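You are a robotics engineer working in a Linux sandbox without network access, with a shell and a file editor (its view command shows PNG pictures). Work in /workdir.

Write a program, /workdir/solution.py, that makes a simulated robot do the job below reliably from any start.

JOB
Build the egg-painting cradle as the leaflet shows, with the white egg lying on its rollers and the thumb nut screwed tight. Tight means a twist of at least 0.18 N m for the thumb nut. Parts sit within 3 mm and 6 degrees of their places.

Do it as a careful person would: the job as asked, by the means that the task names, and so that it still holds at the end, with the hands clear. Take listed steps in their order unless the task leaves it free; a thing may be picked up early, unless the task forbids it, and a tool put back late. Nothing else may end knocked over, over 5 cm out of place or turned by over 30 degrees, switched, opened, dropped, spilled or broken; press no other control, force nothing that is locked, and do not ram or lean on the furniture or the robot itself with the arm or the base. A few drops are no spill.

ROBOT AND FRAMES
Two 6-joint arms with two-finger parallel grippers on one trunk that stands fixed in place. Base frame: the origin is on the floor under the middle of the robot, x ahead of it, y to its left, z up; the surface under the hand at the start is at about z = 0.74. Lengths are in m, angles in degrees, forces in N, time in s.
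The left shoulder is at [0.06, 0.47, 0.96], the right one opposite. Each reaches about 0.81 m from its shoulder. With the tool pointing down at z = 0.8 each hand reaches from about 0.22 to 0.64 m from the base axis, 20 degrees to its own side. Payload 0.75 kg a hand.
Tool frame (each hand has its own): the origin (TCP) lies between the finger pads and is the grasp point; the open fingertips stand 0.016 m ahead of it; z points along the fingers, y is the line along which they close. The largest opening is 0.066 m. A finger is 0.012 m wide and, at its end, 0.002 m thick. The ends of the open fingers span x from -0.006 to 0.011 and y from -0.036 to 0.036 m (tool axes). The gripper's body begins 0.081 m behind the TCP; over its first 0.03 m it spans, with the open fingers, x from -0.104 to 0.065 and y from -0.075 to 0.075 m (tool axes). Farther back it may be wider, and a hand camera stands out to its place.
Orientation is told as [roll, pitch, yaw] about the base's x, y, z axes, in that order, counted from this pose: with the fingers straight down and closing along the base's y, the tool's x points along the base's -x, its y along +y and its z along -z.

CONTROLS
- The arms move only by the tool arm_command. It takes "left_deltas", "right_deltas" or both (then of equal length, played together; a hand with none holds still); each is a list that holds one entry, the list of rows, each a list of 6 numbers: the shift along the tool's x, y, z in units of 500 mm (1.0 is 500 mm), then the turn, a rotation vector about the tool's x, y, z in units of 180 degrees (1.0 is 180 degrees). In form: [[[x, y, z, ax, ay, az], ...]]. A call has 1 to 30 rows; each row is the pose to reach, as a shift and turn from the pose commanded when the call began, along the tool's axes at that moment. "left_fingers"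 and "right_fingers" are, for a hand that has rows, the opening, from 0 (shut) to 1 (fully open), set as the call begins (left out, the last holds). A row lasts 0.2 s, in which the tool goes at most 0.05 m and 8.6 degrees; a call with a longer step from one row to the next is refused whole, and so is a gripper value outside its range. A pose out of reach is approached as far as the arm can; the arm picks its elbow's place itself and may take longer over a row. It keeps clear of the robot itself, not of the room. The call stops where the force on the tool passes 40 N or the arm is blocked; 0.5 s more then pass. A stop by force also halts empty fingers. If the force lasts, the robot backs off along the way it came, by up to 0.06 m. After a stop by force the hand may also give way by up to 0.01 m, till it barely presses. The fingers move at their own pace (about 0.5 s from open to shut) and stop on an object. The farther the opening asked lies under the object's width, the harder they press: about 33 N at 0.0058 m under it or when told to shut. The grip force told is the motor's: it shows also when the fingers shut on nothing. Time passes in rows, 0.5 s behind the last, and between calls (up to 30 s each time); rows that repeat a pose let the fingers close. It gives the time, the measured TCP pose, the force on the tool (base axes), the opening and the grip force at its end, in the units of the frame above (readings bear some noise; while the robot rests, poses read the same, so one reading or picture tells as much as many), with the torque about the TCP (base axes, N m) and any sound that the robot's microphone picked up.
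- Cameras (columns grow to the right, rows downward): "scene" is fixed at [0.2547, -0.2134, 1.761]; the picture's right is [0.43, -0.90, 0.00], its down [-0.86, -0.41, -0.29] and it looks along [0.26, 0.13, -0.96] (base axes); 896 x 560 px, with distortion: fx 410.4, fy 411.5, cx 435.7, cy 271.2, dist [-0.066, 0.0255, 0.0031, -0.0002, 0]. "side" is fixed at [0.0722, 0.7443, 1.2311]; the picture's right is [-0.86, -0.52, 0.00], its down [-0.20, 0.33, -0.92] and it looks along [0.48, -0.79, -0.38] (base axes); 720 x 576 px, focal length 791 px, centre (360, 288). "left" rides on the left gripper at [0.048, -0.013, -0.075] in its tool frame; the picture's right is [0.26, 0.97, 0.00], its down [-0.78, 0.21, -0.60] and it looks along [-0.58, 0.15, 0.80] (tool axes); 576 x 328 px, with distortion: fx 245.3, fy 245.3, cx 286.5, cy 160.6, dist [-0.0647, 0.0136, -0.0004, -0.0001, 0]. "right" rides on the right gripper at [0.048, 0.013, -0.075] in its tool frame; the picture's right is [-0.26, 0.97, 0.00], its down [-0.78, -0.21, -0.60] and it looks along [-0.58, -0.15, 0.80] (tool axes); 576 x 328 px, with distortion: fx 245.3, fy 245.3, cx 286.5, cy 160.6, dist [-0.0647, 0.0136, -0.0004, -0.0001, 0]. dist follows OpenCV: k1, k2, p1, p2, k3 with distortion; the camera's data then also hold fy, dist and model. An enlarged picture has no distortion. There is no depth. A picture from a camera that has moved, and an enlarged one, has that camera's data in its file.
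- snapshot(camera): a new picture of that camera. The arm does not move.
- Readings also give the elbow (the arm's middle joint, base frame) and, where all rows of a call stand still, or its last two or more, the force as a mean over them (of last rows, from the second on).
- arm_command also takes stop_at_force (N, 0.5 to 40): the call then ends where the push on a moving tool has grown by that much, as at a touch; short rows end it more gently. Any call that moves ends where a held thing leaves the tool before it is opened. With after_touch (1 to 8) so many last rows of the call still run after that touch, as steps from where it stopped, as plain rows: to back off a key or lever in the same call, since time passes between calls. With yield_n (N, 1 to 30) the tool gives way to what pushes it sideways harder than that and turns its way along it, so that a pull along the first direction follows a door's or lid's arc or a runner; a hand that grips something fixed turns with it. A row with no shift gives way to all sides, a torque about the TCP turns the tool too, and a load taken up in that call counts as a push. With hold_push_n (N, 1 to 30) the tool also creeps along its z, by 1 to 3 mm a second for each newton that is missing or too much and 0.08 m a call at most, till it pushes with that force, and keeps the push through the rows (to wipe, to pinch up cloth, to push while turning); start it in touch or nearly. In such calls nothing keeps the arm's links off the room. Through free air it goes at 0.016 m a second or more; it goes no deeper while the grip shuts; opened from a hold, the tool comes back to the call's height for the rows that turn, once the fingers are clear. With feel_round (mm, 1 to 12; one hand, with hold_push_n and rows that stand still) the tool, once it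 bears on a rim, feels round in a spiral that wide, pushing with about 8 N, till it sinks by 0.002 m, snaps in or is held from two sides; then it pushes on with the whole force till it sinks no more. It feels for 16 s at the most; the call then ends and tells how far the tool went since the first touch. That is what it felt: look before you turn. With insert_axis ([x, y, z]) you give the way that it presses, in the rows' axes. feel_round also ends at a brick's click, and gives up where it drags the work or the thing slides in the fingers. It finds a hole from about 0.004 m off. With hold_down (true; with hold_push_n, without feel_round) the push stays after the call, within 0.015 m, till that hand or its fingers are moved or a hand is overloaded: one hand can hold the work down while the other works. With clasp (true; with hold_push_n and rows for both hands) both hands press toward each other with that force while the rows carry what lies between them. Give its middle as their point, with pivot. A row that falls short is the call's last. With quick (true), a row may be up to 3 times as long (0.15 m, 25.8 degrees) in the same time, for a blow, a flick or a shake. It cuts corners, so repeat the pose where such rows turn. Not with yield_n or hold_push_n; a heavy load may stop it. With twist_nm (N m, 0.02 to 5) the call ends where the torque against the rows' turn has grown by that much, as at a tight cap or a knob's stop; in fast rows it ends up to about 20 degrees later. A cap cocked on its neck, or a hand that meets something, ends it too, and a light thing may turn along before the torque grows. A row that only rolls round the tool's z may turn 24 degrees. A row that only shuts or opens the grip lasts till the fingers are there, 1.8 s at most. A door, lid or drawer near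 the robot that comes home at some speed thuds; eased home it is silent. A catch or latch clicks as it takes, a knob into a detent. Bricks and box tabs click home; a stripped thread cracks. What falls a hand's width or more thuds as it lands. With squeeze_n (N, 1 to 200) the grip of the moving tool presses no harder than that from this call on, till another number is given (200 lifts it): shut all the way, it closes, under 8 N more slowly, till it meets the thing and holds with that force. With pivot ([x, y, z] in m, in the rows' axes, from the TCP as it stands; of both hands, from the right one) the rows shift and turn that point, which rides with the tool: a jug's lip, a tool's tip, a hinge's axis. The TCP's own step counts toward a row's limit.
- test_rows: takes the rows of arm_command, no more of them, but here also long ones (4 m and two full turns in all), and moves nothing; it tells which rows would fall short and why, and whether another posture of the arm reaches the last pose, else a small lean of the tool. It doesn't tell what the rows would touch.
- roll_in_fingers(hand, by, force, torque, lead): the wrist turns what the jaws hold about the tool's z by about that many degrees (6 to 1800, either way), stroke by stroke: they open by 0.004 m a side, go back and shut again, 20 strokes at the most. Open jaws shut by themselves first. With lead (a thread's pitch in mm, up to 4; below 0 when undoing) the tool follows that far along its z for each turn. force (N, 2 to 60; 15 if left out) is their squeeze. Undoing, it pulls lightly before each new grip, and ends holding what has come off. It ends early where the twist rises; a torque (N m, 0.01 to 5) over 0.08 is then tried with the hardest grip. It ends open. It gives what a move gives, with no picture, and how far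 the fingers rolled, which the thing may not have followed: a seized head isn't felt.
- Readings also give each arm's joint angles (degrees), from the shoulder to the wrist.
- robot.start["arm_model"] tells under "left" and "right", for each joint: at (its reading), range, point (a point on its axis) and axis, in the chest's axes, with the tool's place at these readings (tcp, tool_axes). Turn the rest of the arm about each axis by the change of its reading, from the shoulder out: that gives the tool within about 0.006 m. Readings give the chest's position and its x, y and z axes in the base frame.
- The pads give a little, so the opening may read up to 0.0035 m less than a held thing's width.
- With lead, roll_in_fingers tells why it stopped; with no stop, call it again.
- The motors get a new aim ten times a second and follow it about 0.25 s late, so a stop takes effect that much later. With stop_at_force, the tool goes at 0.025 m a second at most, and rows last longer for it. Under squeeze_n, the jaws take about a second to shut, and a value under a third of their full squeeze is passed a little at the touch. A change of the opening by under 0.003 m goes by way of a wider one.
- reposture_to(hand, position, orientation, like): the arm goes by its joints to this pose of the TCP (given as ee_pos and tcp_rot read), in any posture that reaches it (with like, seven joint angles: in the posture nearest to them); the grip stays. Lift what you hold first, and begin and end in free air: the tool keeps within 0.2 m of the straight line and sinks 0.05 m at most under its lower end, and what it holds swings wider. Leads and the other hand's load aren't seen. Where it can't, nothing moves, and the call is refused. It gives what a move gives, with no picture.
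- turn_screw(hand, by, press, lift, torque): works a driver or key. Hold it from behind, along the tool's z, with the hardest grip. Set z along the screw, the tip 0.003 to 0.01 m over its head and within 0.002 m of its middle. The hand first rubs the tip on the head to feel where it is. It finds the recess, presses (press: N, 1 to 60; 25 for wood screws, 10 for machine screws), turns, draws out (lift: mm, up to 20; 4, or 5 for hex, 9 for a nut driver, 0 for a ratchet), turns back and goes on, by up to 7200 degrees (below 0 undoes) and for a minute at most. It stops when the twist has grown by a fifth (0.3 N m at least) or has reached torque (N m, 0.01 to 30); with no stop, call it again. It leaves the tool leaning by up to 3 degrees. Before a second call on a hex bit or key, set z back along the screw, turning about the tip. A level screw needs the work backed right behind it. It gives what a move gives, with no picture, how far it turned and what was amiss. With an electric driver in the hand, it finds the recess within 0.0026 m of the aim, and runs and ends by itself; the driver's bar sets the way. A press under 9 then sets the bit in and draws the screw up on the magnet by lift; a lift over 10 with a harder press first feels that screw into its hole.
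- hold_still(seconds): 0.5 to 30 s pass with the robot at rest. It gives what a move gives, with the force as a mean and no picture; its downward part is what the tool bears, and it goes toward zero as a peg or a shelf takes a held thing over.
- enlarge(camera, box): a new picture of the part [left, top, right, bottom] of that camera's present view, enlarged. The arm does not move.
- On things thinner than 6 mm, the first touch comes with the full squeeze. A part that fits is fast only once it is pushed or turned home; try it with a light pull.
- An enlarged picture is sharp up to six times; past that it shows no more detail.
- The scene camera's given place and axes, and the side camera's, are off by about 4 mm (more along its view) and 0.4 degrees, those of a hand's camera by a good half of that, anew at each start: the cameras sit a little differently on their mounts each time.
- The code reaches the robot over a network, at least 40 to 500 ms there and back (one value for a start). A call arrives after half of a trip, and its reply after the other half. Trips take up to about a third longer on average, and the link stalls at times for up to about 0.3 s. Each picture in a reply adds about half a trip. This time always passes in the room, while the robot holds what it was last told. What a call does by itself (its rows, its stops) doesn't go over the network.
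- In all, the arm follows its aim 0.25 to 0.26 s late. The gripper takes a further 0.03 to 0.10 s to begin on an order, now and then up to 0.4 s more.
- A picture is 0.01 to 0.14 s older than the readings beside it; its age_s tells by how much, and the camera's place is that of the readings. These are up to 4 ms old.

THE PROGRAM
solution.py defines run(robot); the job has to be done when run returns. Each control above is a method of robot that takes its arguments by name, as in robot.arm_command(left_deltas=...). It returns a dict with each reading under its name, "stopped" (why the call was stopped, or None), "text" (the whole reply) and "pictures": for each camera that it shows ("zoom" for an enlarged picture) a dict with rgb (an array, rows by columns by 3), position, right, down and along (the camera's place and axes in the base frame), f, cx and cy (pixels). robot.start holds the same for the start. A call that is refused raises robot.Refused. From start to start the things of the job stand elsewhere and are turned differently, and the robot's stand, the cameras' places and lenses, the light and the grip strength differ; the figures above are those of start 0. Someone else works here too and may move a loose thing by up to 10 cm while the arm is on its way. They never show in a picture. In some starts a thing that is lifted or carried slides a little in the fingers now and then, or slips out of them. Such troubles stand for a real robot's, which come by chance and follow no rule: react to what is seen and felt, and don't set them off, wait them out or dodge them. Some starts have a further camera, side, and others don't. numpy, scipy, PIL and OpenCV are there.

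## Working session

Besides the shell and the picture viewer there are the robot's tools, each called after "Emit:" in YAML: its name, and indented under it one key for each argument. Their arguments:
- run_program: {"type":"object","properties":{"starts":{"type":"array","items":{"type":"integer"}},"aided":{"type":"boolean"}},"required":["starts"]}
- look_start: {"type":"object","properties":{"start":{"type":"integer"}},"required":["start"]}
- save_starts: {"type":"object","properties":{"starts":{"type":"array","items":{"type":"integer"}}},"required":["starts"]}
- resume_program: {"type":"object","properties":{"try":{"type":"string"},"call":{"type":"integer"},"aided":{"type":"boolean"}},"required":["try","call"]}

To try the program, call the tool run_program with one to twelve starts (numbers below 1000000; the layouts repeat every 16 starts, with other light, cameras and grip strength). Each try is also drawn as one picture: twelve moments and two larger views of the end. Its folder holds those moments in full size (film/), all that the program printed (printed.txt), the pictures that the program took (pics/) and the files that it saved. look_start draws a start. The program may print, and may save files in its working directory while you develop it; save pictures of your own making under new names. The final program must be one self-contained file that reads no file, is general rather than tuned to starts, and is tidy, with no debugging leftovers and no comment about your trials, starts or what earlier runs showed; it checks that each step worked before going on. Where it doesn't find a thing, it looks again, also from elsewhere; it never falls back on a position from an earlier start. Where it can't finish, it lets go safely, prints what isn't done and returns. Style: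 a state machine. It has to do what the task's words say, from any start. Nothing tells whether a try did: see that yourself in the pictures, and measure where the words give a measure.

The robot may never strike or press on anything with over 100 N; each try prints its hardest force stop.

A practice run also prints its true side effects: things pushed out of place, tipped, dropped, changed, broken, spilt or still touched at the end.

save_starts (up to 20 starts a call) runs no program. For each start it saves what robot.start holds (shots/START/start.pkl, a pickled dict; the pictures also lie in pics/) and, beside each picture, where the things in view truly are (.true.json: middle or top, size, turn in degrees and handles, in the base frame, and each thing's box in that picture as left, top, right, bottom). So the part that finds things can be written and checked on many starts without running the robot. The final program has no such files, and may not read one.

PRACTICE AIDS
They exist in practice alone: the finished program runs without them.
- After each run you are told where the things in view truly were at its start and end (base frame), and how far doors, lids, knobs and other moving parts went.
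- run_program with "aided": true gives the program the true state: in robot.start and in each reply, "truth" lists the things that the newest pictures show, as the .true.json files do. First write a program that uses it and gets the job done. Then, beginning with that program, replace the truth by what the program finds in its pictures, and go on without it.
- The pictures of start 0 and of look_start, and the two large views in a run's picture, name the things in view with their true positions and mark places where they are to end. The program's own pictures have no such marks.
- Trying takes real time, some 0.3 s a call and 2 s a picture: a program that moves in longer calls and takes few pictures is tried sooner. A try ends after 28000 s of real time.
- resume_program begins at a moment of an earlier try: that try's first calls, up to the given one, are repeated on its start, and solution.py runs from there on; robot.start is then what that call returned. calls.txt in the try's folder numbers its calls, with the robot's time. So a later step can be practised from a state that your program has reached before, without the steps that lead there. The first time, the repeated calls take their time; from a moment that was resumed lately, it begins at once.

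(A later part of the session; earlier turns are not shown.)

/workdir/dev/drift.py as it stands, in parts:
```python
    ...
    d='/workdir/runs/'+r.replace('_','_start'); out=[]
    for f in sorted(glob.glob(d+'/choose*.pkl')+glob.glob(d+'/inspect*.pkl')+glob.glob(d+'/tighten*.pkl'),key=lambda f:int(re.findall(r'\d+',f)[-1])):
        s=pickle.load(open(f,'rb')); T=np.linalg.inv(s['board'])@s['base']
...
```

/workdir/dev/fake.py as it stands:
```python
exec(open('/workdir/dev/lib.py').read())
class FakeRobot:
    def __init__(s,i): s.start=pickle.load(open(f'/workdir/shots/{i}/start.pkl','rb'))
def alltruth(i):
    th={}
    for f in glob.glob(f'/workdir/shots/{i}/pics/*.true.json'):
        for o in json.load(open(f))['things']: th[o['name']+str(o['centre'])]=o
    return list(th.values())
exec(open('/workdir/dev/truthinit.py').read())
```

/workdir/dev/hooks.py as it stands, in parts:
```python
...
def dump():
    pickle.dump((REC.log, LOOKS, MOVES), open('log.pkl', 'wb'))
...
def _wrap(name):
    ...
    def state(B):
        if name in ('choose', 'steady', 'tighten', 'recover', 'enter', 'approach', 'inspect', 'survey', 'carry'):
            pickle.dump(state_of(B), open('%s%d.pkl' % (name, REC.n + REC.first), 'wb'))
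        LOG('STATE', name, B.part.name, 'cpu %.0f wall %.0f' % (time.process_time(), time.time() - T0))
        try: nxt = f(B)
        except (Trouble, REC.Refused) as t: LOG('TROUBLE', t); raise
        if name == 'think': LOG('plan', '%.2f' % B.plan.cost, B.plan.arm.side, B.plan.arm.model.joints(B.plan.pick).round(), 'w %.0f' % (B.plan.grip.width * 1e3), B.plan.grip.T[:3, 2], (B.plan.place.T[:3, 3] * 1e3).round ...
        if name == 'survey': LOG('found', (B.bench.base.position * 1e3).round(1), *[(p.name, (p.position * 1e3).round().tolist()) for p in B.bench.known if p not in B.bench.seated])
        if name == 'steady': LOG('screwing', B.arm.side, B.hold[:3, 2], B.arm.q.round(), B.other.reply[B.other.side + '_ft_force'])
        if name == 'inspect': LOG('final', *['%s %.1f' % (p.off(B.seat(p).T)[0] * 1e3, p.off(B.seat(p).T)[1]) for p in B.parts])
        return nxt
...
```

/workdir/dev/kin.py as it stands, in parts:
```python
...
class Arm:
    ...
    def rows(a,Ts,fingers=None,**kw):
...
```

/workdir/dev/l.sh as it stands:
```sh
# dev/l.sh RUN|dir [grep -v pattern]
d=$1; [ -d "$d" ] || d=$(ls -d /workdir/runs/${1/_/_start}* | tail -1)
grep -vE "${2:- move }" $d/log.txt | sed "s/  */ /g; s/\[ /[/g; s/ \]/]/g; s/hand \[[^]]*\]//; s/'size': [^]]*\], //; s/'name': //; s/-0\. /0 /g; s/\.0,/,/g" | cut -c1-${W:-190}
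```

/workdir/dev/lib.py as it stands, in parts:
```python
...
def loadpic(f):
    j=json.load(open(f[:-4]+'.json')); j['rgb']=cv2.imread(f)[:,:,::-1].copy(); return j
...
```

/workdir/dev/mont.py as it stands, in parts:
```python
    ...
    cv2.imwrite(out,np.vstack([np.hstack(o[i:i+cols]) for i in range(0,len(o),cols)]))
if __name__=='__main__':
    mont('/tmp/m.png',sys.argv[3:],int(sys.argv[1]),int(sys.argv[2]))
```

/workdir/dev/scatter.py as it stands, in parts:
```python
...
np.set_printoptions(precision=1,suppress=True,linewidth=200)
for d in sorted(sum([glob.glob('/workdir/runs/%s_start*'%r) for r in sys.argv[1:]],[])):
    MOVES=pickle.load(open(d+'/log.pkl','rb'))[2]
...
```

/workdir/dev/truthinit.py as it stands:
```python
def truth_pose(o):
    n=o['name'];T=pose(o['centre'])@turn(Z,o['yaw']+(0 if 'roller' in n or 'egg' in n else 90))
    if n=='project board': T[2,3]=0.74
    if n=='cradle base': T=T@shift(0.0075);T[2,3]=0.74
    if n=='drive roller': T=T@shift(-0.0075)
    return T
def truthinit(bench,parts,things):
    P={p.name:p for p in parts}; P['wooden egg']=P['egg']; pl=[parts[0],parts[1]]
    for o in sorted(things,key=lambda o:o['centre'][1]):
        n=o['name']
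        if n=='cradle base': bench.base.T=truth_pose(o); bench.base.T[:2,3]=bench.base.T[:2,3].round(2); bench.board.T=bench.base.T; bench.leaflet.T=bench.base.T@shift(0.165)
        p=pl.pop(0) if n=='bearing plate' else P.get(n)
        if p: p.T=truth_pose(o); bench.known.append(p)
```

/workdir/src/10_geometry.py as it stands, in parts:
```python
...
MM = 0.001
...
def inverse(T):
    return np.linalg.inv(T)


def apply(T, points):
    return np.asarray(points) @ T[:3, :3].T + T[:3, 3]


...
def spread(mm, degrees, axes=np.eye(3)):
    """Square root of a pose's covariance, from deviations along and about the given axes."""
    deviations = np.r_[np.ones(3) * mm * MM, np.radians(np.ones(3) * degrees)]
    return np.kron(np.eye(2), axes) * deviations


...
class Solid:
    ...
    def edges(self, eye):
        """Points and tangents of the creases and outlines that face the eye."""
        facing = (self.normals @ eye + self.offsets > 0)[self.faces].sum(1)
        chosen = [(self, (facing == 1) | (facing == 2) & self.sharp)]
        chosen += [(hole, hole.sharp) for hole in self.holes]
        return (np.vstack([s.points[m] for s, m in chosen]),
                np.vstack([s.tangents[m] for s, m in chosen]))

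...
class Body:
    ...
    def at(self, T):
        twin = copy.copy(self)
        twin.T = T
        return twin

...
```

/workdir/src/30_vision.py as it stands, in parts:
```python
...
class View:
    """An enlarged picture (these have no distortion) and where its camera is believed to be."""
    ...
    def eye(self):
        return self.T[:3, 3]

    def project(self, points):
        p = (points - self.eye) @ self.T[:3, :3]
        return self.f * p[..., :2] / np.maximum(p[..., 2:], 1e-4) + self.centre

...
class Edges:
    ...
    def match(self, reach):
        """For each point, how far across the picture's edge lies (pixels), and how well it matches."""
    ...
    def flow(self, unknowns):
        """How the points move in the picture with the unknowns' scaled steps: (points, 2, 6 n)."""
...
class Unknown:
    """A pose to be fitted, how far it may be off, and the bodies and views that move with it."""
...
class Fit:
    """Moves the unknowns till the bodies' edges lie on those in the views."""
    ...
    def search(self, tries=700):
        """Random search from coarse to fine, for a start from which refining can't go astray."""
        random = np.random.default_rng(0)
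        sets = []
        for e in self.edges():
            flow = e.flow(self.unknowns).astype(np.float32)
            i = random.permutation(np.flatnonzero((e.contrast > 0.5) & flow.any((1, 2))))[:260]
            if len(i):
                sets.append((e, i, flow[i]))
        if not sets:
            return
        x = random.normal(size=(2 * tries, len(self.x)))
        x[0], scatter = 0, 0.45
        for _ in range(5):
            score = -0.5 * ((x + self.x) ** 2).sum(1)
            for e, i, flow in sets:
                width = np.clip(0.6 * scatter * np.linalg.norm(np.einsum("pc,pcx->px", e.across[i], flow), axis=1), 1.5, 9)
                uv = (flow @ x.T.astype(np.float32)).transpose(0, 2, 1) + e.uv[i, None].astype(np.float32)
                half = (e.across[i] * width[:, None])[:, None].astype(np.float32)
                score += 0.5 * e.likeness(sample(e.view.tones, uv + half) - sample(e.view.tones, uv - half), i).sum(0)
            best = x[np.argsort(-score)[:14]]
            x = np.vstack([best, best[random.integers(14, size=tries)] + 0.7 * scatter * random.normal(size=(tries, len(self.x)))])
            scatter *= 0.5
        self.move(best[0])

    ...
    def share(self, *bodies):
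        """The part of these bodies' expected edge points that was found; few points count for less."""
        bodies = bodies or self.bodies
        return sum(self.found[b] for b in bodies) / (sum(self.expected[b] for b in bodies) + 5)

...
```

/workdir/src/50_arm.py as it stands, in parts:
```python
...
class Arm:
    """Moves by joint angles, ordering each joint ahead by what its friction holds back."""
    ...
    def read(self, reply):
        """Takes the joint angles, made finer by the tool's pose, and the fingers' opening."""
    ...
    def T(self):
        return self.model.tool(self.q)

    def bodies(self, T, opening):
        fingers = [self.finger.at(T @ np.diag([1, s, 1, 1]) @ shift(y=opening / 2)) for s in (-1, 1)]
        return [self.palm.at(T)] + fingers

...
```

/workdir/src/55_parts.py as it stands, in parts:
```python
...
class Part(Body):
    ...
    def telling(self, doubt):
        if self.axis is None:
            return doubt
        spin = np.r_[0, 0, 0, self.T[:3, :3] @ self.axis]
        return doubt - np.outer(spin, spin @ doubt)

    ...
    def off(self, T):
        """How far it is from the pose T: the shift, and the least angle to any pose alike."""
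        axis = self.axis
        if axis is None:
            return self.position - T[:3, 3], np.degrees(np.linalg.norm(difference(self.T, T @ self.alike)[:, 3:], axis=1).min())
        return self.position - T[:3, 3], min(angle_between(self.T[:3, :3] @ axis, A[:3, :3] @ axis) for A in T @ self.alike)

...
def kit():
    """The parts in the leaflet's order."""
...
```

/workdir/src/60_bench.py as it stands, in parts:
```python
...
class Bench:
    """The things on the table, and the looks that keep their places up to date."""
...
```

```bash
cd /workdir && grep "DROPPED\|found\|plan \|TROUBLE\|shut" runs/030_start117/log.txt | sed "s/  */ /g; s/('thumb nut[^)]*) ('pen guide[^)]*)//" | cut -c1-150
```

```text
8 659 found [490.8 -70.8 740. ]  ('egg', [578.0, 191.0, 771.0]) ('drive roller', [548.0, -725.0, 751.0])
14 673 plan 1.80 right [-12. 48. 82. -53. 51. -69.] w 34 [ 0. 0. -1.] [-32. 0. 63.]
22 693 shut 32.9 33.1 err [-0.61 -0.02 -0.17]
69 782 plan 7.79 left [-18. 58. 55. -35. 66. 98.] w 58 [ 0. 0. -1.] [-15. 0. 89.]
78 800 shut 55.9 33.4 err [-0.54 -0.19 0.08]
84 812 DROPPED egg 1 [577.54 192.34 791.31]
86 813 DROPPED at ([0.578, 0.194, 0.768], 176.0)
88 815 DROPPED at ([0.578, 0.194, 0.768], 176.0)
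90 820 DROPPED at ([0.578, 0.194, 0.768], 176.0)
92 824 shut 0.0 25.4 err [-0.54 -0.19 0.08]
92 824 TROUBLE DROP
99 834 found [491. -70.8 740. ]  ('egg', [580.0, 193.0, 771.0])
108 849 plan 5.07 left [-17. 64. 43. -32. 76. -4.] w 44 [ 0.17 0. -0.98] [-15. 0. 89.]
116 867 shut 42.1 32.6 err [ 0.81 -0.19 0.51]
122 884 DROPPED egg 0.38 [488.21 95.29 803.06]
124 885 DROPPED at ([0.477, 0.163, 0.768], -173.0)
126 888 DROPPED at ([0.477, 0.163, 0.768], -173.0)
128 892 DROPPED at ([0.477, 0.163, 0.768], -173.0)
130 896 shut 0.0 25.3 err [ 0.81 -0.19 0.51]
130 896 TROUBLE DROP
137 908 found [491. -70.9 740. ]  ('egg', [479.0, 162.0, 773.0])
146 924 plan 2.30 left [-27. 53. 64. -24. 74. -26.] w 44 [ 0.34 0. -0.94] [-15. 0. 89.]
154 943 shut 42.1 32.5 err [-0.55 -0.07 0.02]
160 961 DROPPED egg 0.55 [359.04 32.26 793.97]
162 962 DROPPED at ([0.297, 0.088, 0.763], -131.0)
164 964 DROPPED at ([0.293, 0.087, 0.762], -132.0)
166 969 DROPPED at ([0.29, 0.085, 0.762], -132.0)
168 974 shut 0.0 24.9 err [-0.55 -0.07 0.02]
168 974 TROUBLE DROP
175 986 found [491. -70.9 740. ]  ('egg', [292.0, 84.0, 764.0])
184 1006 plan 1.68 right [68. 55. 59. 3. 50. 16.] w 44 [-0.17 0. -0.98] [-15. 0. 89.]
195 1039 shut 42.1 32.8 err [0.86 0.37 1.17]
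200 1055 DROPPED egg 0.7 [380.46 -28.05 830.81]
202 1057 DROPPED at ([0.378, -0.025, 0.768], -96.0)
204 1059 DROPPED at ([0.378, -0.025, 0.768], -96.0)
206 1064 DROPPED at ([0.378, -0.025, 0.768], -96.0)
208 1068 shut 0.0 25.9 err [0.86 0.37 1.17]
208 1068 TROUBLE DROP
215 1080 found [490.9 -70.9 740. ]  ('egg', [381.0, -26.0, 769.0])
224 1100 plan 1.06 right [ 62. 48. 71. -22. 54. -13.] w 44 [ 0. 0. -1.] [-15. -0. 89.]
233 1124 shut 42.1 32.8 err [1.66 2.13 1.44]
238 1137 DROPPED egg 0.92 [475.21 -70.55 853.17]
240 1139 DROPPED at ([0.477, -0.069, 0.832], -90.0)
242 1141 DROPPED at ([0.477, -0.069, 0.832], -90.0)
244 1145 DROPPED at ([0.477, -0.069, 0.832], -90.0)
246 1150 shut 0.0 25.6 err [1.66 2.13 1.44]
246 1150 TROUBLE DROP
253 1162 found [490.8 -70.9 740. ]  ('egg', [471.0, -75.0, 789.0])
```

```bash
cd /workdir; cat > dev/insp.py <<'E'
"""credits of tight and loose fits at the last inspection of recorded runs"""
import subprocess,glob,re,sys
stmt='''
_rf=Bench.refit
def rf(s,views,bodies,poses,doubt):
    if len(bodies)==1 and bodies[0] in s.seated:
        p=bodies[0]; seat=s.base.T@p.seat; o=[]
        for d in (spread(0.4,1),spread(1.5,3)):
            r=_rf(s,views,bodies,poses,d); e=p.off(seat); o.append('%.2f/%.1f/%.1f'%(r[0][0],np.linalg.norm(e[0])*1e3,e[1]))
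        print('@',' '.join(o),end=' |'); return r
    return _rf(s,views,bodies,poses,doubt)
Bench.refit=rf
'''
for d in sorted(sum([glob.glob('/workdir/runs/%s_start*'%r) for r in sys.argv[1:]],[])):
    c=sorted(int(re.findall(r'\d+',f)[-1]) for f in glob.glob(d+'/inspect*.pkl'))
    if c:
        run=d.split('/')[-1].replace('start','')
        o=subprocess.run(['python3','/workdir/dev/replay.py',run,'inspect',str(c[-1]),str(c[-1]+19),stmt],capture_output=True,text=True)
        print(run,''.join(l for l in o.stdout.splitlines() if '@' in l).replace('@','')[:190] or o.stderr[-200:],flush=True)
E
export OPENBLAS_NUM_THREADS=1; (timeout 560 python3 dev/insp.py 029 024 > /tmp/i1.txt &  timeout 560 python3 dev/insp.py 026 > /tmp/i2.txt; wait); cat /tmp/i1.txt /tmp/i2.txt
```

```text
024_64  0.72/0.8/0.5 0.83/1.8/0.6 | 0.83/0.9/0.8 0.83/0.8/0.8 | 0.68/1.4/0.4 0.68/1.6/0.3 | 0.62/1.2/0.2 0.63/1.2/0.2 | 0.84/1.3/1.0 0.84/1.3/1.0 | 0.74/1.0/0.9 0.74/1.0/0.9 |
024_67  0.81/1.1/0.6 0.80/1.2/0.6 | 0.89/0.6/0.6 0.89/0.7/0.7 | 0.62/0.8/0.4 0.61/0.9/0.4 | 0.67/0.8/0.3 0.67/0.9/0.3 | 0.84/1.0/4.5 0.83/0.9/5.3 | 0.87/0.2/1.2 0.87/0.2/1.2 |Done: the cradle is bu
024_71  0.82/0.9/0.4 0.85/1.3/0.5 | 0.78/0.7/0.3 0.83/1.0/1.1 | 0.68/1.2/0.4 0.67/1.2/0.6 | 0.51/1.3/1.3 0.58/1.4/0.5 | 0.86/1.9/1.9 0.88/2.0/2.0 | 0.76/0.6/1.9 0.76/0.6/1.9 |
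024_72  0.77/1.1/0.4 0.76/1.2/0.4 | 0.88/0.4/0.7 0.89/0.4/0.7 | 0.62/0.7/0.2 0.62/0.7/0.2 | 0.62/0.2/0.3 0.63/0.4/0.2 | 0.82/0.8/1.6 0.85/0.8/4.9 | 0.91/0.4/0.5 0.91/0.4/0.5 |Done: the cradle is bu
024_73  0.91/0.5/0.5 0.91/0.5/0.5 | 0.84/0.9/0.5 0.80/1.0/0.6 | 0.57/0.9/0.1 0.56/0.9/0.3 | 0.64/0.5/0.2 0.67/0.5/0.4 | 0.94/0.5/2.5 0.90/0.5/1.8 | 0.81/0.6/1.8 0.81/0.6/1.8 |Done: the cradle is bu
024_75  0.85/1.1/0.3 0.88/0.8/0.2 | 0.88/0.7/0.3 0.88/0.7/0.4 | 0.58/0.7/0.1 0.61/1.4/0.9 | 0.61/1.4/0.1 0.66/1.2/0.1 | 0.85/1.2/1.8 0.85/1.6/2.7 | 0.92/0.3/0.3 0.92/0.3/0.2 |Done: the cradle is bu
029_112  0.91/0.9/0.7 0.90/3.3/0.7 | 0.92/0.9/0.8 0.92/0.9/0.8 | 0.65/0.8/0.0 0.65/1.0/0.1 | 0.61/1.2/0.1 0.60/1.7/0.2 | 0.90/1.1/2.2 0.89/1.1/2.4 | 0.90/1.1/0.4 0.90/1.1/0.4 |
029_114  0.81/1.3/0.5 0.82/1.3/0.5 | 0.91/1.0/0.4 0.91/0.7/0.2 | 0.54/1.4/0.2 0.53/0.8/0.3 | 0.61/1.2/0.1 0.61/1.1/0.1 | 0.77/0.9/3.7 0.78/0.9/3.8 | 0.82/0.4/1.6 0.82/0.4/1.6 |
029_120  0.87/0.7/0.4 0.87/0.9/0.4 | 0.84/0.7/0.2 0.85/0.8/0.3 | 0.69/1.1/0.4 0.65/1.2/0.2 | 0.59/1.0/0.3 0.59/1.3/0.4 | 0.87/0.3/1.8 0.88/0.3/3.9 | 0.86/0.7/0.2 0.87/0.7/0.2 |Done: the cradle is bu
029_123  0.70/2.5/3.8 0.83/1.9/0.6 | 0.86/1.4/0.5 0.85/1.4/0.5 | 0.65/1.6/0.1 0.65/1.7/0.1 | 0.64/1.7/0.2 0.64/1.7/0.2 | 0.90/1.4/1.5 0.90/1.3/2.4 | 0.89/0.5/0.3 0.89/0.5/0.3 |
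029_124  0.89/1.6/0.7 0.87/1.6/0.7 | 0.73/0.2/0.7 0.81/1.0/0.5 | 0.51/1.3/0.7 0.54/1.5/0.9 | 0.63/0.9/0.4 0.62/1.0/0.4 | 0.80/1.1/3.6 0.76/1.3/3.3 | 0.85/0.5/0.2 0.85/0.5/0.2 |Done: the cradle is bu
026_81  0.82/0.8/1.2 0.83/1.2/0.3 | 0.84/0.8/0.2 0.83/0.9/0.3 | 0.66/1.5/0.8 0.63/1.5/1.2 | 0.73/0.8/0.3 0.72/0.8/0.3 | 0.88/1.4/5.9 0.88/1.6/5.4 | 0.85/0.6/1.8 0.85/0.6/1.8 |
026_84  0.89/1.1/0.6 0.88/1.2/0.7 | 0.85/1.5/0.2 0.87/1.5/0.3 | 0.66/0.9/0.4 0.66/0.9/0.4 | 0.71/1.0/0.2 0.71/1.0/0.2 | 0.83/1.4/3.0 0.84/1.4/3.3 | 0.83/0.3/1.5 0.84/0.3/1.5 |
026_86  0.90/1.4/0.5 0.88/1.5/0.6 | 0.87/1.1/0.2 0.90/1.2/0.4 | 0.62/1.2/0.1 0.63/1.4/0.1 | 0.67/1.2/0.0 0.67/1.3/0.1 | 0.90/1.2/1.2 0.90/1.2/2.6 | 0.91/0.5/0.3 0.91/0.5/0.3 |Done: the cradle is bu
026_90  0.82/1.3/0.3 0.79/1.3/0.6 | 0.81/0.5/0.2 0.81/0.9/0.4 | 0.70/1.0/0.3 0.69/1.2/0.2 | 0.68/0.8/0.4 0.73/1.7/0.1 | 0.82/0.8/3.2 0.80/1.1/4.0 | 0.85/0.5/1.4 0.85/0.5/1.4 |Done: the cradle is bu
026_92  0.84/0.9/1.2 0.83/1.0/1.2 | 0.91/0.9/1.2 0.93/1.0/1.1 | 0.74/1.0/0.6 0.72/1.0/0.7 | 0.66/1.2/0.5 0.64/1.2/0.5 | 0.83/1.6/1.0 0.82/1.6/1.3 | 0.91/0.3/0.5 0.91/0.3/0.5 |Done: the cradle is bu
026_93  0.67/1.3/1.1 0.70/1.5/1.5 | 0.51/1.8/3.3 0.84/1.9/0.7 | 0.67/1.2/0.9 0.73/1.3/1.1 | 0.58/1.6/1.1 0.54/1.8/1.0 | 0.80/0.9/1.8 0.85/1.0/2.9 | 0.88/0.5/0.6 0.88/0.5/0.6 |Done: the cradle is bu
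026_94  0.90/1.2/0.4 0.89/1.4/1.0 | 0.88/1.1/0.4 0.88/1.1/0.4 | 0.75/1.0/0.3 0.74/1.5/0.4 | 0.69/0.7/0.2 0.69/0.8/0.2 | 0.95/0.7/2.3 0.95/0.7/2.1 | 0.85/0.4/0.4 0.85/0.4/0.4 |Done: the cradle is bu
026_95  0.82/1.0/0.2 0.81/1.2/0.9 | 0.82/1.1/0.4 0.84/1.3/0.6 | 0.66/0.7/0.2 0.67/0.6/0.3 | 0.61/1.2/0.2 0.58/1.0/0.3 | 0.85/1.6/4.2 0.88/1.3/4.1 | 0.88/0.3/0.2 0.88/0.3/0.2 |Done: the cradle is bu
```

```bash
cd /workdir && python3 - <<'E'
import glob,re
for d in sorted(glob.glob('runs/02[469]_start*')):
    L=open(d+'/log.txt').read().splitlines(); out=[]; st=None; pre=''
    for l in L:
        if ' STATE ' in l: st=l.split()[3]; p=' '.join(l.split()[4:-4])
        if ' off ' in l:
            m=re.search(r'off \[(.*?)\] (\S+)',l)
            if st=='lower': pre=m.group(2)
            if st=='release': out.append(m.group(2) if p!='egg' else 'EGG(%s>%s y%s)'%(pre,m.group(2),m.group(1).split()[1]))
        if ' final ' in l: m=re.findall(r'\[(.*?)\] (\S+)',l)[4]; out.append('fin %s y%s'%(m[1],m[0].split()[1]))
    print(d[5:].replace('start',''),*out)
E
```

```text
024_64 0.6 0.4 0.1 0.1 EGG(0.5>1.4 y0.33) 0.7 0.4 fin 1.0 y-0.45
024_67 0.3 0.3 0.1 0.4 EGG(0.6>3.7 y-0.26) 0.5 0.1 fin 5.3 y-0.2
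024_71 0.2 0.3 44.7 0.0 0.6 EGG(0.4>1.9 y-1.25) 0.7 0.2 fin 2.1 y-1.26
024_72 0.3 0.6 0.6 0.2 0.2 EGG(2.2>1.0 y-0.21) 0.8 0.0 fin 4.9 y0.18
024_73 1.0 0.3 0.4 0.1 EGG(0.3>2.9 y0.42) 0.9 0.1 fin 1.8 y0.27
024_75 1.0 3.1 1.3 0.2 0.3 EGG(91.0>90.2 y59.45) EGG(1.0>3.0 y1.83) 0.7 0.2 fin 2.7 y1.42
026_81 0.5 0.4 0.1 0.2 EGG(1.4>3.6 y-0.78) 0.4 0.3 fin 5.4 y-1.04
026_84 0.1 0.1 0.0 0.1 EGG(0.1>2.5 y-1.58) 0.4 0.1 fin 3.3 y-1.27
026_86 0.6 0.1 0.4 0.1 0.0 EGG(0.2>0.5 y0.49) 0.4 0.4 fin 2.6 y0.49
026_90 0.3 0.4 0.3 0.4 EGG(0.3>3.1 y0.04) 0.9 0.5 fin 4.0 y0.2
026_92 45.3 1.4 0.8 0.4 0.3 EGG(1.2>0.8 y1.53) 0.6 0.2 fin 1.3 y1.55
026_93 0.2 2.5 0.1 0.2 EGG(25.1>25.5 y337.48) EGG(0.5>1.6 y-0.25) 2.1 1.0 0.3 fin 2.9 y0.32
026_94 0.2 0.2 0.3 0.3 0.2 EGG(1.0>2.0 y-0.46) 0.8 0.2 fin 2.1 y-0.49
026_95 44.8 0.6 0.3 0.0 0.1 EGG(0.5>4.4 y1.47) 0.5 0.4 fin 4.1 y1.27
029_112 1.2 0.8 0.1 0.2 EGG(3.4>0.4 y-0.86) 0.6 0.1 fin 2.4 y-0.33
029_114 0.5 0.3 0.3 0.1 EGG(0.7>3.7 y-0.45) 0.7 0.8 0.1 fin 3.8 y-0.4
029_117 0.4 0.2 0.2 0.2
029_120 0.3 0.5 0.4 0.0 0.2 EGG(0.8>0.7 y-0.26) 0.4 0.2 fin 3.9 y0.14
029_123 0.3 4.1 0.4 0.2 0.1 EGG(90.6>90.8 y73.33) EGG(1.2>0.9 y1.16) 0.6 0.1 fin 2.4 y0.93
029_124 45.4 0.6 0.5 0.1 0.2 EGG(0.5>3.7 y0.61) 0.4 0.3 fin 3.3 y0.82
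```

```bash
cd /workdir && cat dev/ov.py; sed -n 20,43p dev/hooks.py; grep -n "STATE release egg" runs/026_start81/log.txt | cut -c1-30; grep "egg" runs/026_start81/log.txt | grep look | sed 's/  */ /g; s/hand \[[^]]*\]//' | cut -c1-170
```

```text
"""python3 dev/ov.py RUNDIR call... : overlays of the looks that ended at these calls (or plain pictures)"""
exec(open('/workdir/dev/fake.py').read())
import os
d=sys.argv[1]; d=d if '/' in d else '/workdir/runs/'+d.replace('_','_start')
log,LOOKS,MOVES=pickle.load(open(d+'/log.pkl','rb'))
r=FakeRobot(0); a=Arm(r,'left'); b=Bench(r,[a]); B={x.name:x for x in kit()+[b.table,b.board,b.base,b.leaflet,a.palm,a.finger,a.forearm]}
PIC=dict(zip([l[0] for l in log if l[1]=='enlarge'][::-1],sorted(glob.glob(d+'/pics/*zoom.png'),key=lambda f:int(f.split('/')[-1].split('_')[0]))[::-1]))
if os.path.exists('/tmp/m.png'): os.remove('/tmp/m.png')
H=int(os.environ.get('H',400)); ims=[]
for n in map(int,sys.argv[2:]):
    L=[l for l in LOOKS if l[0]==n]
    if not L:
        im=cv2.imread(PIC[n]); ims.append(cv2.resize(im,None,fx=H/im.shape[0],fy=H/im.shape[0],interpolation=cv2.INTER_AREA)); continue
    _,tag,vs,bs,os_=L[-1]
    for k,T in vs:
        p=loadpic(PIC[k]); v=View(p,T)
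        ims.append(draw(v,[B[n].at(T) for n,T in bs],[B[n].at(T) for n,T in os_ if n in B],H/p['rgb'].shape[0])[:H])
W=int(os.environ.get('W',1560)); rows=[[]]
for im in ims:
    if sum(i.shape[1] for i in rows[-1])+im.shape[1]>W: rows.append([])
    rows[-1].append(cv2.resize(im,(im.shape[1],H)))
rows=[np.hstack(r) for r in rows if r]; W=max(r.shape[1] for r in rows)
cv2.imwrite('/tmp/m.png',np.vstack([np.pad(r,((0,0),(0,W-r.shape[1]),(0,0))) for r in rows]))
def getrec(): return REC
REC = None
_logf = open('log.txt', 'w')
def LOG(*a):
    print(REC.n, '%.0f' % REC.t, *a, file=_logf, flush=True)
def dd(A, B):
    d = difference(A, B); return np.r_[d[:3] * 1e3, np.degrees(d[3:])]
LOOKS = []
def savefit(fit, tag=''):
    LOOKS.append((REC.n, tag, [(v.number, v.T) for v in fit.views], [(b.name, b.T) for b in fit.bodies], [(b.name, b.T) for b in fit.others]))
_vinit = View.__init__
def vinit(self, picture, T): _vinit(self, picture, T); self.number = picture.setdefault('number', REC.n)
View.__init__ = vinit
_look = Bench.look
def look(self, arm, part=None, *a, **kw):
    B, P, T = self.base.T, part and part.T, arm.T
    fit = _look(self, arm, part, *a, **kw)
    LOG('look', arm.side, 'hand', dd(arm.T, T), 'board %.2f base %.2f' % (fit.share(self.board), fit.share(self.base)), dd(self.base.T, B)[[0, 1, 5]],
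        *([part.name, '%.2f' % fit.share(part), dd(part.T, P)] if part else []))
    savefit(fit, arm.side)
    return fit
Bench.look = look
MOVES = []
_follow = Arm.follow
268:344 591 STATE release egg 
309 538 look left  board 0.99 base 0.00 [0. 0. 0.] egg 0.93 [ 0.44 0.47 -1.12 1.86 1.07 0.49]
314 545 look left  board 0.99 base 0.00 [0. 0. 0.] egg 0.98 [ 0.37 -0.01 -0.16 0.52 0.3 0.48]
321 555 look left  board 0.99 base 0.00 [0. 0. 0.] egg 0.94 [-1.38 -0.28 0.32 -0.99 -0.42 -0.55]
329 573 look left  board 0.96 base 0.88 [-0.28 0.28 0.01] egg 0.70 [-0.92 -0.89 -1.02 2.2 -0.24 0.21]
335 580 look left  board 0.98 base 0.87 [0. 0.17 0.02] egg 0.70 [-0.02 0.1 0.08 0.34 -0.02 -1.18]
344 591 look left  board 0.98 base 0.91 [ 0.07 0.11 -0.17] egg 0.71 [ 0.32 -0.1 0.45 0.62 -0.04 -0.06]
352 599 look left  board 0.96 base 0.82 [ 0.22 -0.18 0.05] egg 0.83 [-1.51 0.35 -2.8 -3.18 -0.04 -0.13]
```

```bash
cd /workdir && H=380 W=1800 python3 dev/ov.py 026_81 344 352 2>&1 | tail -3
```

```text
(no output)
```

View /tmp/m.png

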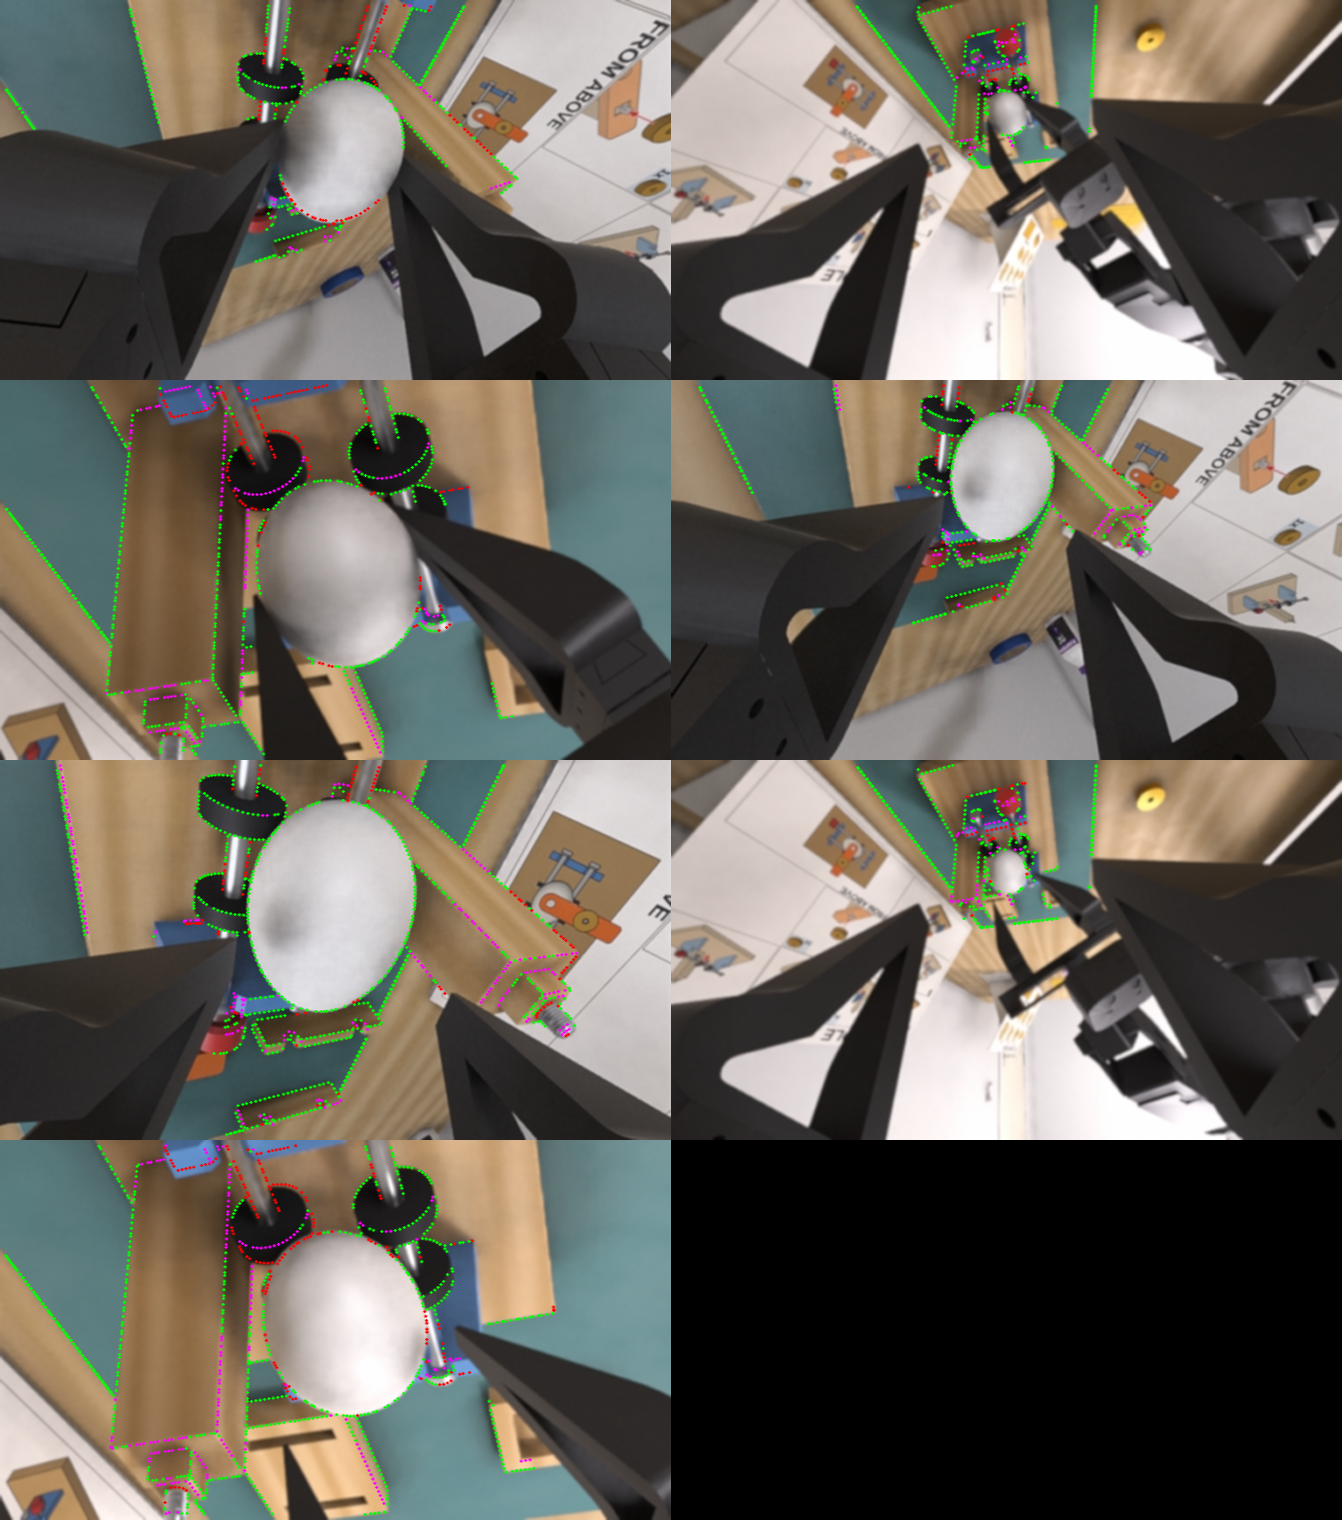

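```bash
cd /workdir && cat > dev/eggshape.py <<'E'
exec(open('/workdir/dev/fake.py').read())
np.set_printoptions(precision=2,suppress=True,linewidth=200)
r=FakeRobot(0); a=Arm(r,'left'); b=Bench(r,[a]); B={x.name:x for x in kit()+[b.table,b.board,b.base,b.leaflet,a.palm,a.finger,a.forearm]}
def looks(runs,states):
  for d in sorted(sum([glob.glob('/workdir/runs/%s_start*'%r) for r in runs],[])):
    log,LOOKS,MOVES=pickle.load(open(d+'/log.pkl','rb'))
    PIC=dict(zip([l[0] for l in log if l[1]=='enlarge'][::-1],sorted(glob.glob(d+'/pics/*zoom.png'),key=lambda f:int(f.split('/')[-1].split('_')[0]))[::-1]))
    want=[]
    for l in open(d+'/log.txt'):
        if ' STATE ' in l: st=l.split()[3]; p=l.split()[4]
        if ' look ' in l and st in states and (p=='egg' or st=='inspect'): want.append((int(l.split()[0]),st))
    for n,st in want:
        _,tag,vs,bs,os_=[l for l in LOOKS if l[0]==n][-1]
        views=[View(loadpic(PIC[k]),T) for k,T in vs]; bodies=[B[n].at(T) for n,T in bs+os_ if n in B]
        for v,(k,_) in zip(views,vs): v.cam=log[k-1][2]['camera']
        egg=[x for x in bodies if x.name=='egg'][0]
        yield d.split('/')[-1].replace('start',''),n,st,views,egg,[x for x in bodies if x is not egg]
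if __name__=='__main__' and 'eggshape' in sys.argv[0]:
  data=[]
  for run,n,st,views,egg,others in looks(sys.argv[1:],('locate','approach','lower','release','inspect')):
    cams={v.cam for v in views}
    us=[Unknown(egg.T,egg.telling(spread(3,6)),[egg])]+[Unknown([v for v in views if v.cam==c][0].T,spread(0.5,0.05),[v for v in views if v.cam==c]) for c in cams]
    f=Fit(views,us,[egg],others,search=False); rows=[]
    for e in f.edges():
        off,like=e.match(4); J=np.einsum('pc,pcx->px',e.across,e.flow(us)); px=e.view.f/np.linalg.norm(e.points-e.view.eye,axis=1)*MM
        out=np.sign(((e.uv-e.view.project(egg.position))*e.across).sum(1)); p=apply(inverse(egg.T),e.points)/MM
        th=np.arctan2(np.hypot(p[:,1],p[:,2])/22,p[:,0]/29)
        rows.append(np.c_[off*out,like,px,th,J*out[:,None]])
    data.append((run,st,f.x,np.vstack(rows)))
  pickle.dump(data,open('/tmp/egg%s.pkl'%sys.argv[1],'wb'))
E
export OPENBLAS_NUM_THREADS=1; (python3 dev/eggshape.py 026 & python3 dev/eggshape.py 029; wait) 2>&1 | tail -5
cat > /tmp/es.py <<'E'
import pickle,numpy as np
np.set_printoptions(precision=2,suppress=True,linewidth=200)
D=pickle.load(open('/tmp/egg026.pkl','rb'))+pickle.load(open('/tmp/egg029.pkl','rb'))
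def solve(D,K=7):
    c=np.zeros(K+1); xs=[np.zeros(len(d[2])) for d in D]
    for it in range(8):
        H=1e-3*np.eye(K+1); g=np.zeros(K+1); R=[]
        for k,(run,st,x0,M) in enumerate(D):
            off,like,px,th=M[:,:4].T; J=M[:,4:]; A=np.c_[px[:,None]*np.cos(th[:,None]*np.arange(K)),np.ones(len(px))]
            for _ in range(2):
                r=off-A@c-J@xs[k]; w=like/(1+(r/(2 if it<2 else .7))**2)**2
                N=np.linalg.inv(J.T*w@J+np.eye(len(x0))); xs[k]=N@(J.T@(w*(off-A@c))-x0)
            S=A.T*w@J; H+=A.T*w@A-S@N@S.T; g+=A.T@(w*off)-S@N@(J.T@(w*off)-x0); R.append(r[like>.3])
        if it in(0,7): print('  med |r| %.3f'%np.median(np.abs(np.hstack(R))),end='')
        c=np.linalg.solve(H,g)
    return c
print('all',solve(D))
for s in ('locate','approach','lower','release','inspect'): print(s,solve([d for d in D if d[1]==s]))
E
python3 /tmp/es.py
```

```text
  med |r| 0.147  med |r| 0.121all [ 0.07  0.   -0.02  0.02 -0.01 -0.    0.    0.1 ]
  med |r| 0.157  med |r| 0.116locate [ 0.11 -0.03 -0.01  0.01 -0.   -0.    0.   -0.04]
  med |r| 0.126  med |r| 0.110approach [ 0.06  0.04 -0.02  0.02 -0.01 -0.    0.    0.16]
  med |r| 0.146  med |r| 0.124lower [ 0.09 -0.01 -0.03  0.01 -0.01 -0.   -0.    0.07]
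  med |r| 0.151  med |r| 0.129release [ 0.07 -0.   -0.02  0.02 -0.01 -0.    0.    0.16]
  med |r| 0.179  med |r| 0.126inspect [ 0.06  0.01 -0.01  0.02 -0.01 -0.    0.01  0.12]
```

```bash
cd /workdir && cat > /tmp/ea.py <<'E'
import sys
exec(open('/workdir/dev/eggshape.py').read())
last=None
for run,n,st,views,egg,others in looks(sys.argv[1:],('lower','release','inspect')):
    base=[x for x in others if x.name=='base'][0]
    def d():
        T=inverse(base.T)@egg.T; p=(T-egg.seat)[:3,3]*1e3
        return p,'%.1f,%.1f'%(np.degrees(np.arcsin(T[0,0])),np.degrees(np.arcsin(T[2,0])))
    p,a0=d()
    if np.linalg.norm(p)>20: continue
    cams={v.cam for v in views}
    for _ in range(2):
        us=[Unknown(egg.T,egg.telling(spread(3,6)),[egg])]+[Unknown([v for v in views if v.cam==c][0].T,spread(1,0.05),[v for v in views if v.cam==c]) for c in cams]
        f=Fit(views,us,[egg],others,search=False)
    if run!=last: print('\n'+run,end=' '); last=run
    print('|',st[0],p.round(1),a0,'>',d()[1],'%.2f'%f.share(egg),end=' ')
E
export OPENBLAS_NUM_THREADS=1; (python3 /tmp/ea.py 026 > /tmp/1.txt & python3 /tmp/ea.py 024 029 > /tmp/2.txt; wait); cat /tmp/1.txt /tmp/2.txt | sed 's/  */ /g'
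```

```text
026_81 | l [ 1. -0.7 1.7] 1.4,0.0 > 1.4,1.1 0.80 | r [ 0.3 -0.8 0.7] 1.3,3.3 > 2.5,2.7 0.89 | i [ 0.3 -0.8 0.7] 1.3,3.3 > 5.1,1.8 0.89 
026_84 | l [ 0.9 -0.7 1.1] -0.0,-0.0 > -0.3,1.3 0.87 | r [ 0.4 -1.6 0.7] -0.2,2.5 > -0.9,4.5 0.93 | i [ 0.4 -1.6 0.7] -0.2,2.5 > -1.2,5.0 0.84 
026_86 | l [0.3 0.3 0.2] 0.0,0.2 > 0.1,-1.2 0.88 | r [-0. 0.5 1. ] -0.4,0.4 > -1.0,0.2 0.92 | i [-0. 0.5 1. ] -0.4,0.4 > -1.1,1.8 0.88 
026_90 | l [0.3 0.1 1. ] -0.0,0.3 > 0.2,0.7 0.91 | r [0.1 0. 0.8] -1.9,2.4 > -0.2,0.9 0.92 | i [0.1 0. 0.8] -1.9,2.4 > -0.9,1.6 0.83 
026_92 | l [0.2 1.2 0.9] -0.6,1.0 > -0.1,0.1 0.88 | r [0.1 1.5 0.6] -0.6,0.4 > -0.1,-1.3 0.94 | i [0.1 1.5 0.6] -0.6,0.4 > -1.2,-1.4 0.86 
026_93 | l [ 0.4 -1.1 1.3] 0.1,0.5 > -0.6,1.8 0.91 | r [-0. -0.2 0.8] 0.9,1.4 > 0.1,3.4 0.94 | i [-0. -0.2 0.8] 0.9,1.4 > -0.2,4.4 0.82 
026_94 | l [ 0.4 -0.4 0.6] -1.0,0.2 > -0.7,0.5 0.91 | r [ 0.4 -0.5 0.7] -1.3,1.5 > -1.0,1.9 0.90 | i [ 0.4 -0.5 0.7] -1.3,1.5 > -1.6,0.5 0.96 
026_95 | l [0.1 0.3 0.6] 0.5,-0.1 > 0.8,-1.6 0.94 | r [-0.5 1.5 0.8] 1.8,-4.0 > 1.4,-2.7 0.96 | i [-0.5 1.5 0.8] 1.8,-4.0 > 1.9,-3.0 0.90 
024_64 | l [ 0.7 -1.1 0.9] -0.4,-0.3 > -1.9,3.4 0.84 | r [ 0. -0.3 0.6] 1.4,0.1 > -0.7,4.7 0.90 | i [ 0. -0.3 0.6] 1.4,0.1 > 0.9,2.2 0.90 
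024_67 | l [-0.2 -0.5 0.7] 0.5,-0.4 > 0.8,1.0 0.92 | r [-0.4 -0.9 0.9] -1.2,3.5 > 0.3,1.9 0.92 | i [-0.4 -0.9 0.9] -1.2,3.5 > -3.6,6.7 0.84 
024_71 | l [ 0.4 -1.3 1.2] -0.4,0.0 > -1.5,1.7 0.81 | r [ 0.1 -1.9 0.7] 1.8,0.3 > 0.6,2.4 0.92 | i [ 0.1 -1.9 0.7] 1.8,0.3 > -0.8,6.8 0.86 
024_72 | l [ 2.2 -0.8 1.5] 1.1,1.4 > 0.8,3.6 0.84 | l [-0.2 -0.6 0.2] -1.5,-1.6 > -0.1,1.3 0.80 | r [-0.2 -0.8 -0. ] 1.0,0.3 > 0.2,2.2 0.88 | i [-0.2 -0.8 -0. ] 1.0,0.3 > -0.7,4.5 0.85 
024_73 | l [ 0. -0.4 0.6] 0.2,-0.3 > -0.3,0.7 0.87 | r [ 0. -0.2 0.3] -1.5,2.5 > -0.6,2.8 0.90 | i [ 0. -0.2 0.3] -1.5,2.5 > -0.6,2.4 0.93 
024_75 | l [0.5 1.8 0.4] 0.6,-0.9 > 0.9,-2.0 0.88 | l [-0.2 0.3 1. ] -0.3,-1.0 > 0.3,-1.4 0.91 | r [-0. 1.2 0.7] 1.8,-2.5 > 0.8,-1.8 0.96 | i [-0. 1.2 0.7] 1.8,-2.5 > -0.6,2.5 0.82 
029_112 | l [ 0.8 -0.7 0.7] -3.3,-0.7 > -1.6,2.6 0.90 | r [ 0.7 -0.9 0.8] -0.4,0.1 > -1.8,3.6 0.93 | i [ 0.7 -0.9 0.8] -0.4,0.1 > 2.2,2.5 0.90 
029_114 | l [ 0.2 -0.1 0.9] 0.7,0.3 > 0.8,1.2 0.92 | r [ 0.2 -0.5 0.7] -0.4,3.7 > 0.7,3.7 0.93 | i [ 0.2 -0.5 0.7] -0.4,3.7 > -0.7,4.9 0.75 
029_120 | l [ 1. -0.2 1.3] -0.7,-0.4 > -1.9,2.1 0.86 | r [ 0.8 -0.3 0.3] 0.2,0.7 > -0.9,3.3 0.88 | i [ 0.8 -0.3 0.3] 0.2,0.7 > -0.2,3.9 0.90 
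029_123 | l [0.3 1. 1.2] 0.3,-1.1 > 0.6,-1.6 0.94 | r [0.1 1.2 1. ] 0.7,-0.5 > 0.3,-0.1 0.96 | i [0.1 1.2 1. ] 0.7,-0.5 > 1.5,-1.9 0.88 
029_124 | l [-0.1 1. 0.8] -0.1,-0.5 > 0.7,-1.4 0.85 | r [-0.1 0.6 0.8] -2.9,2.3 > -2.7,0.5 0.90 | i [-0.1 0.6 0.8] -2.9,2.3 > -3.2,0.9 0.79 
```

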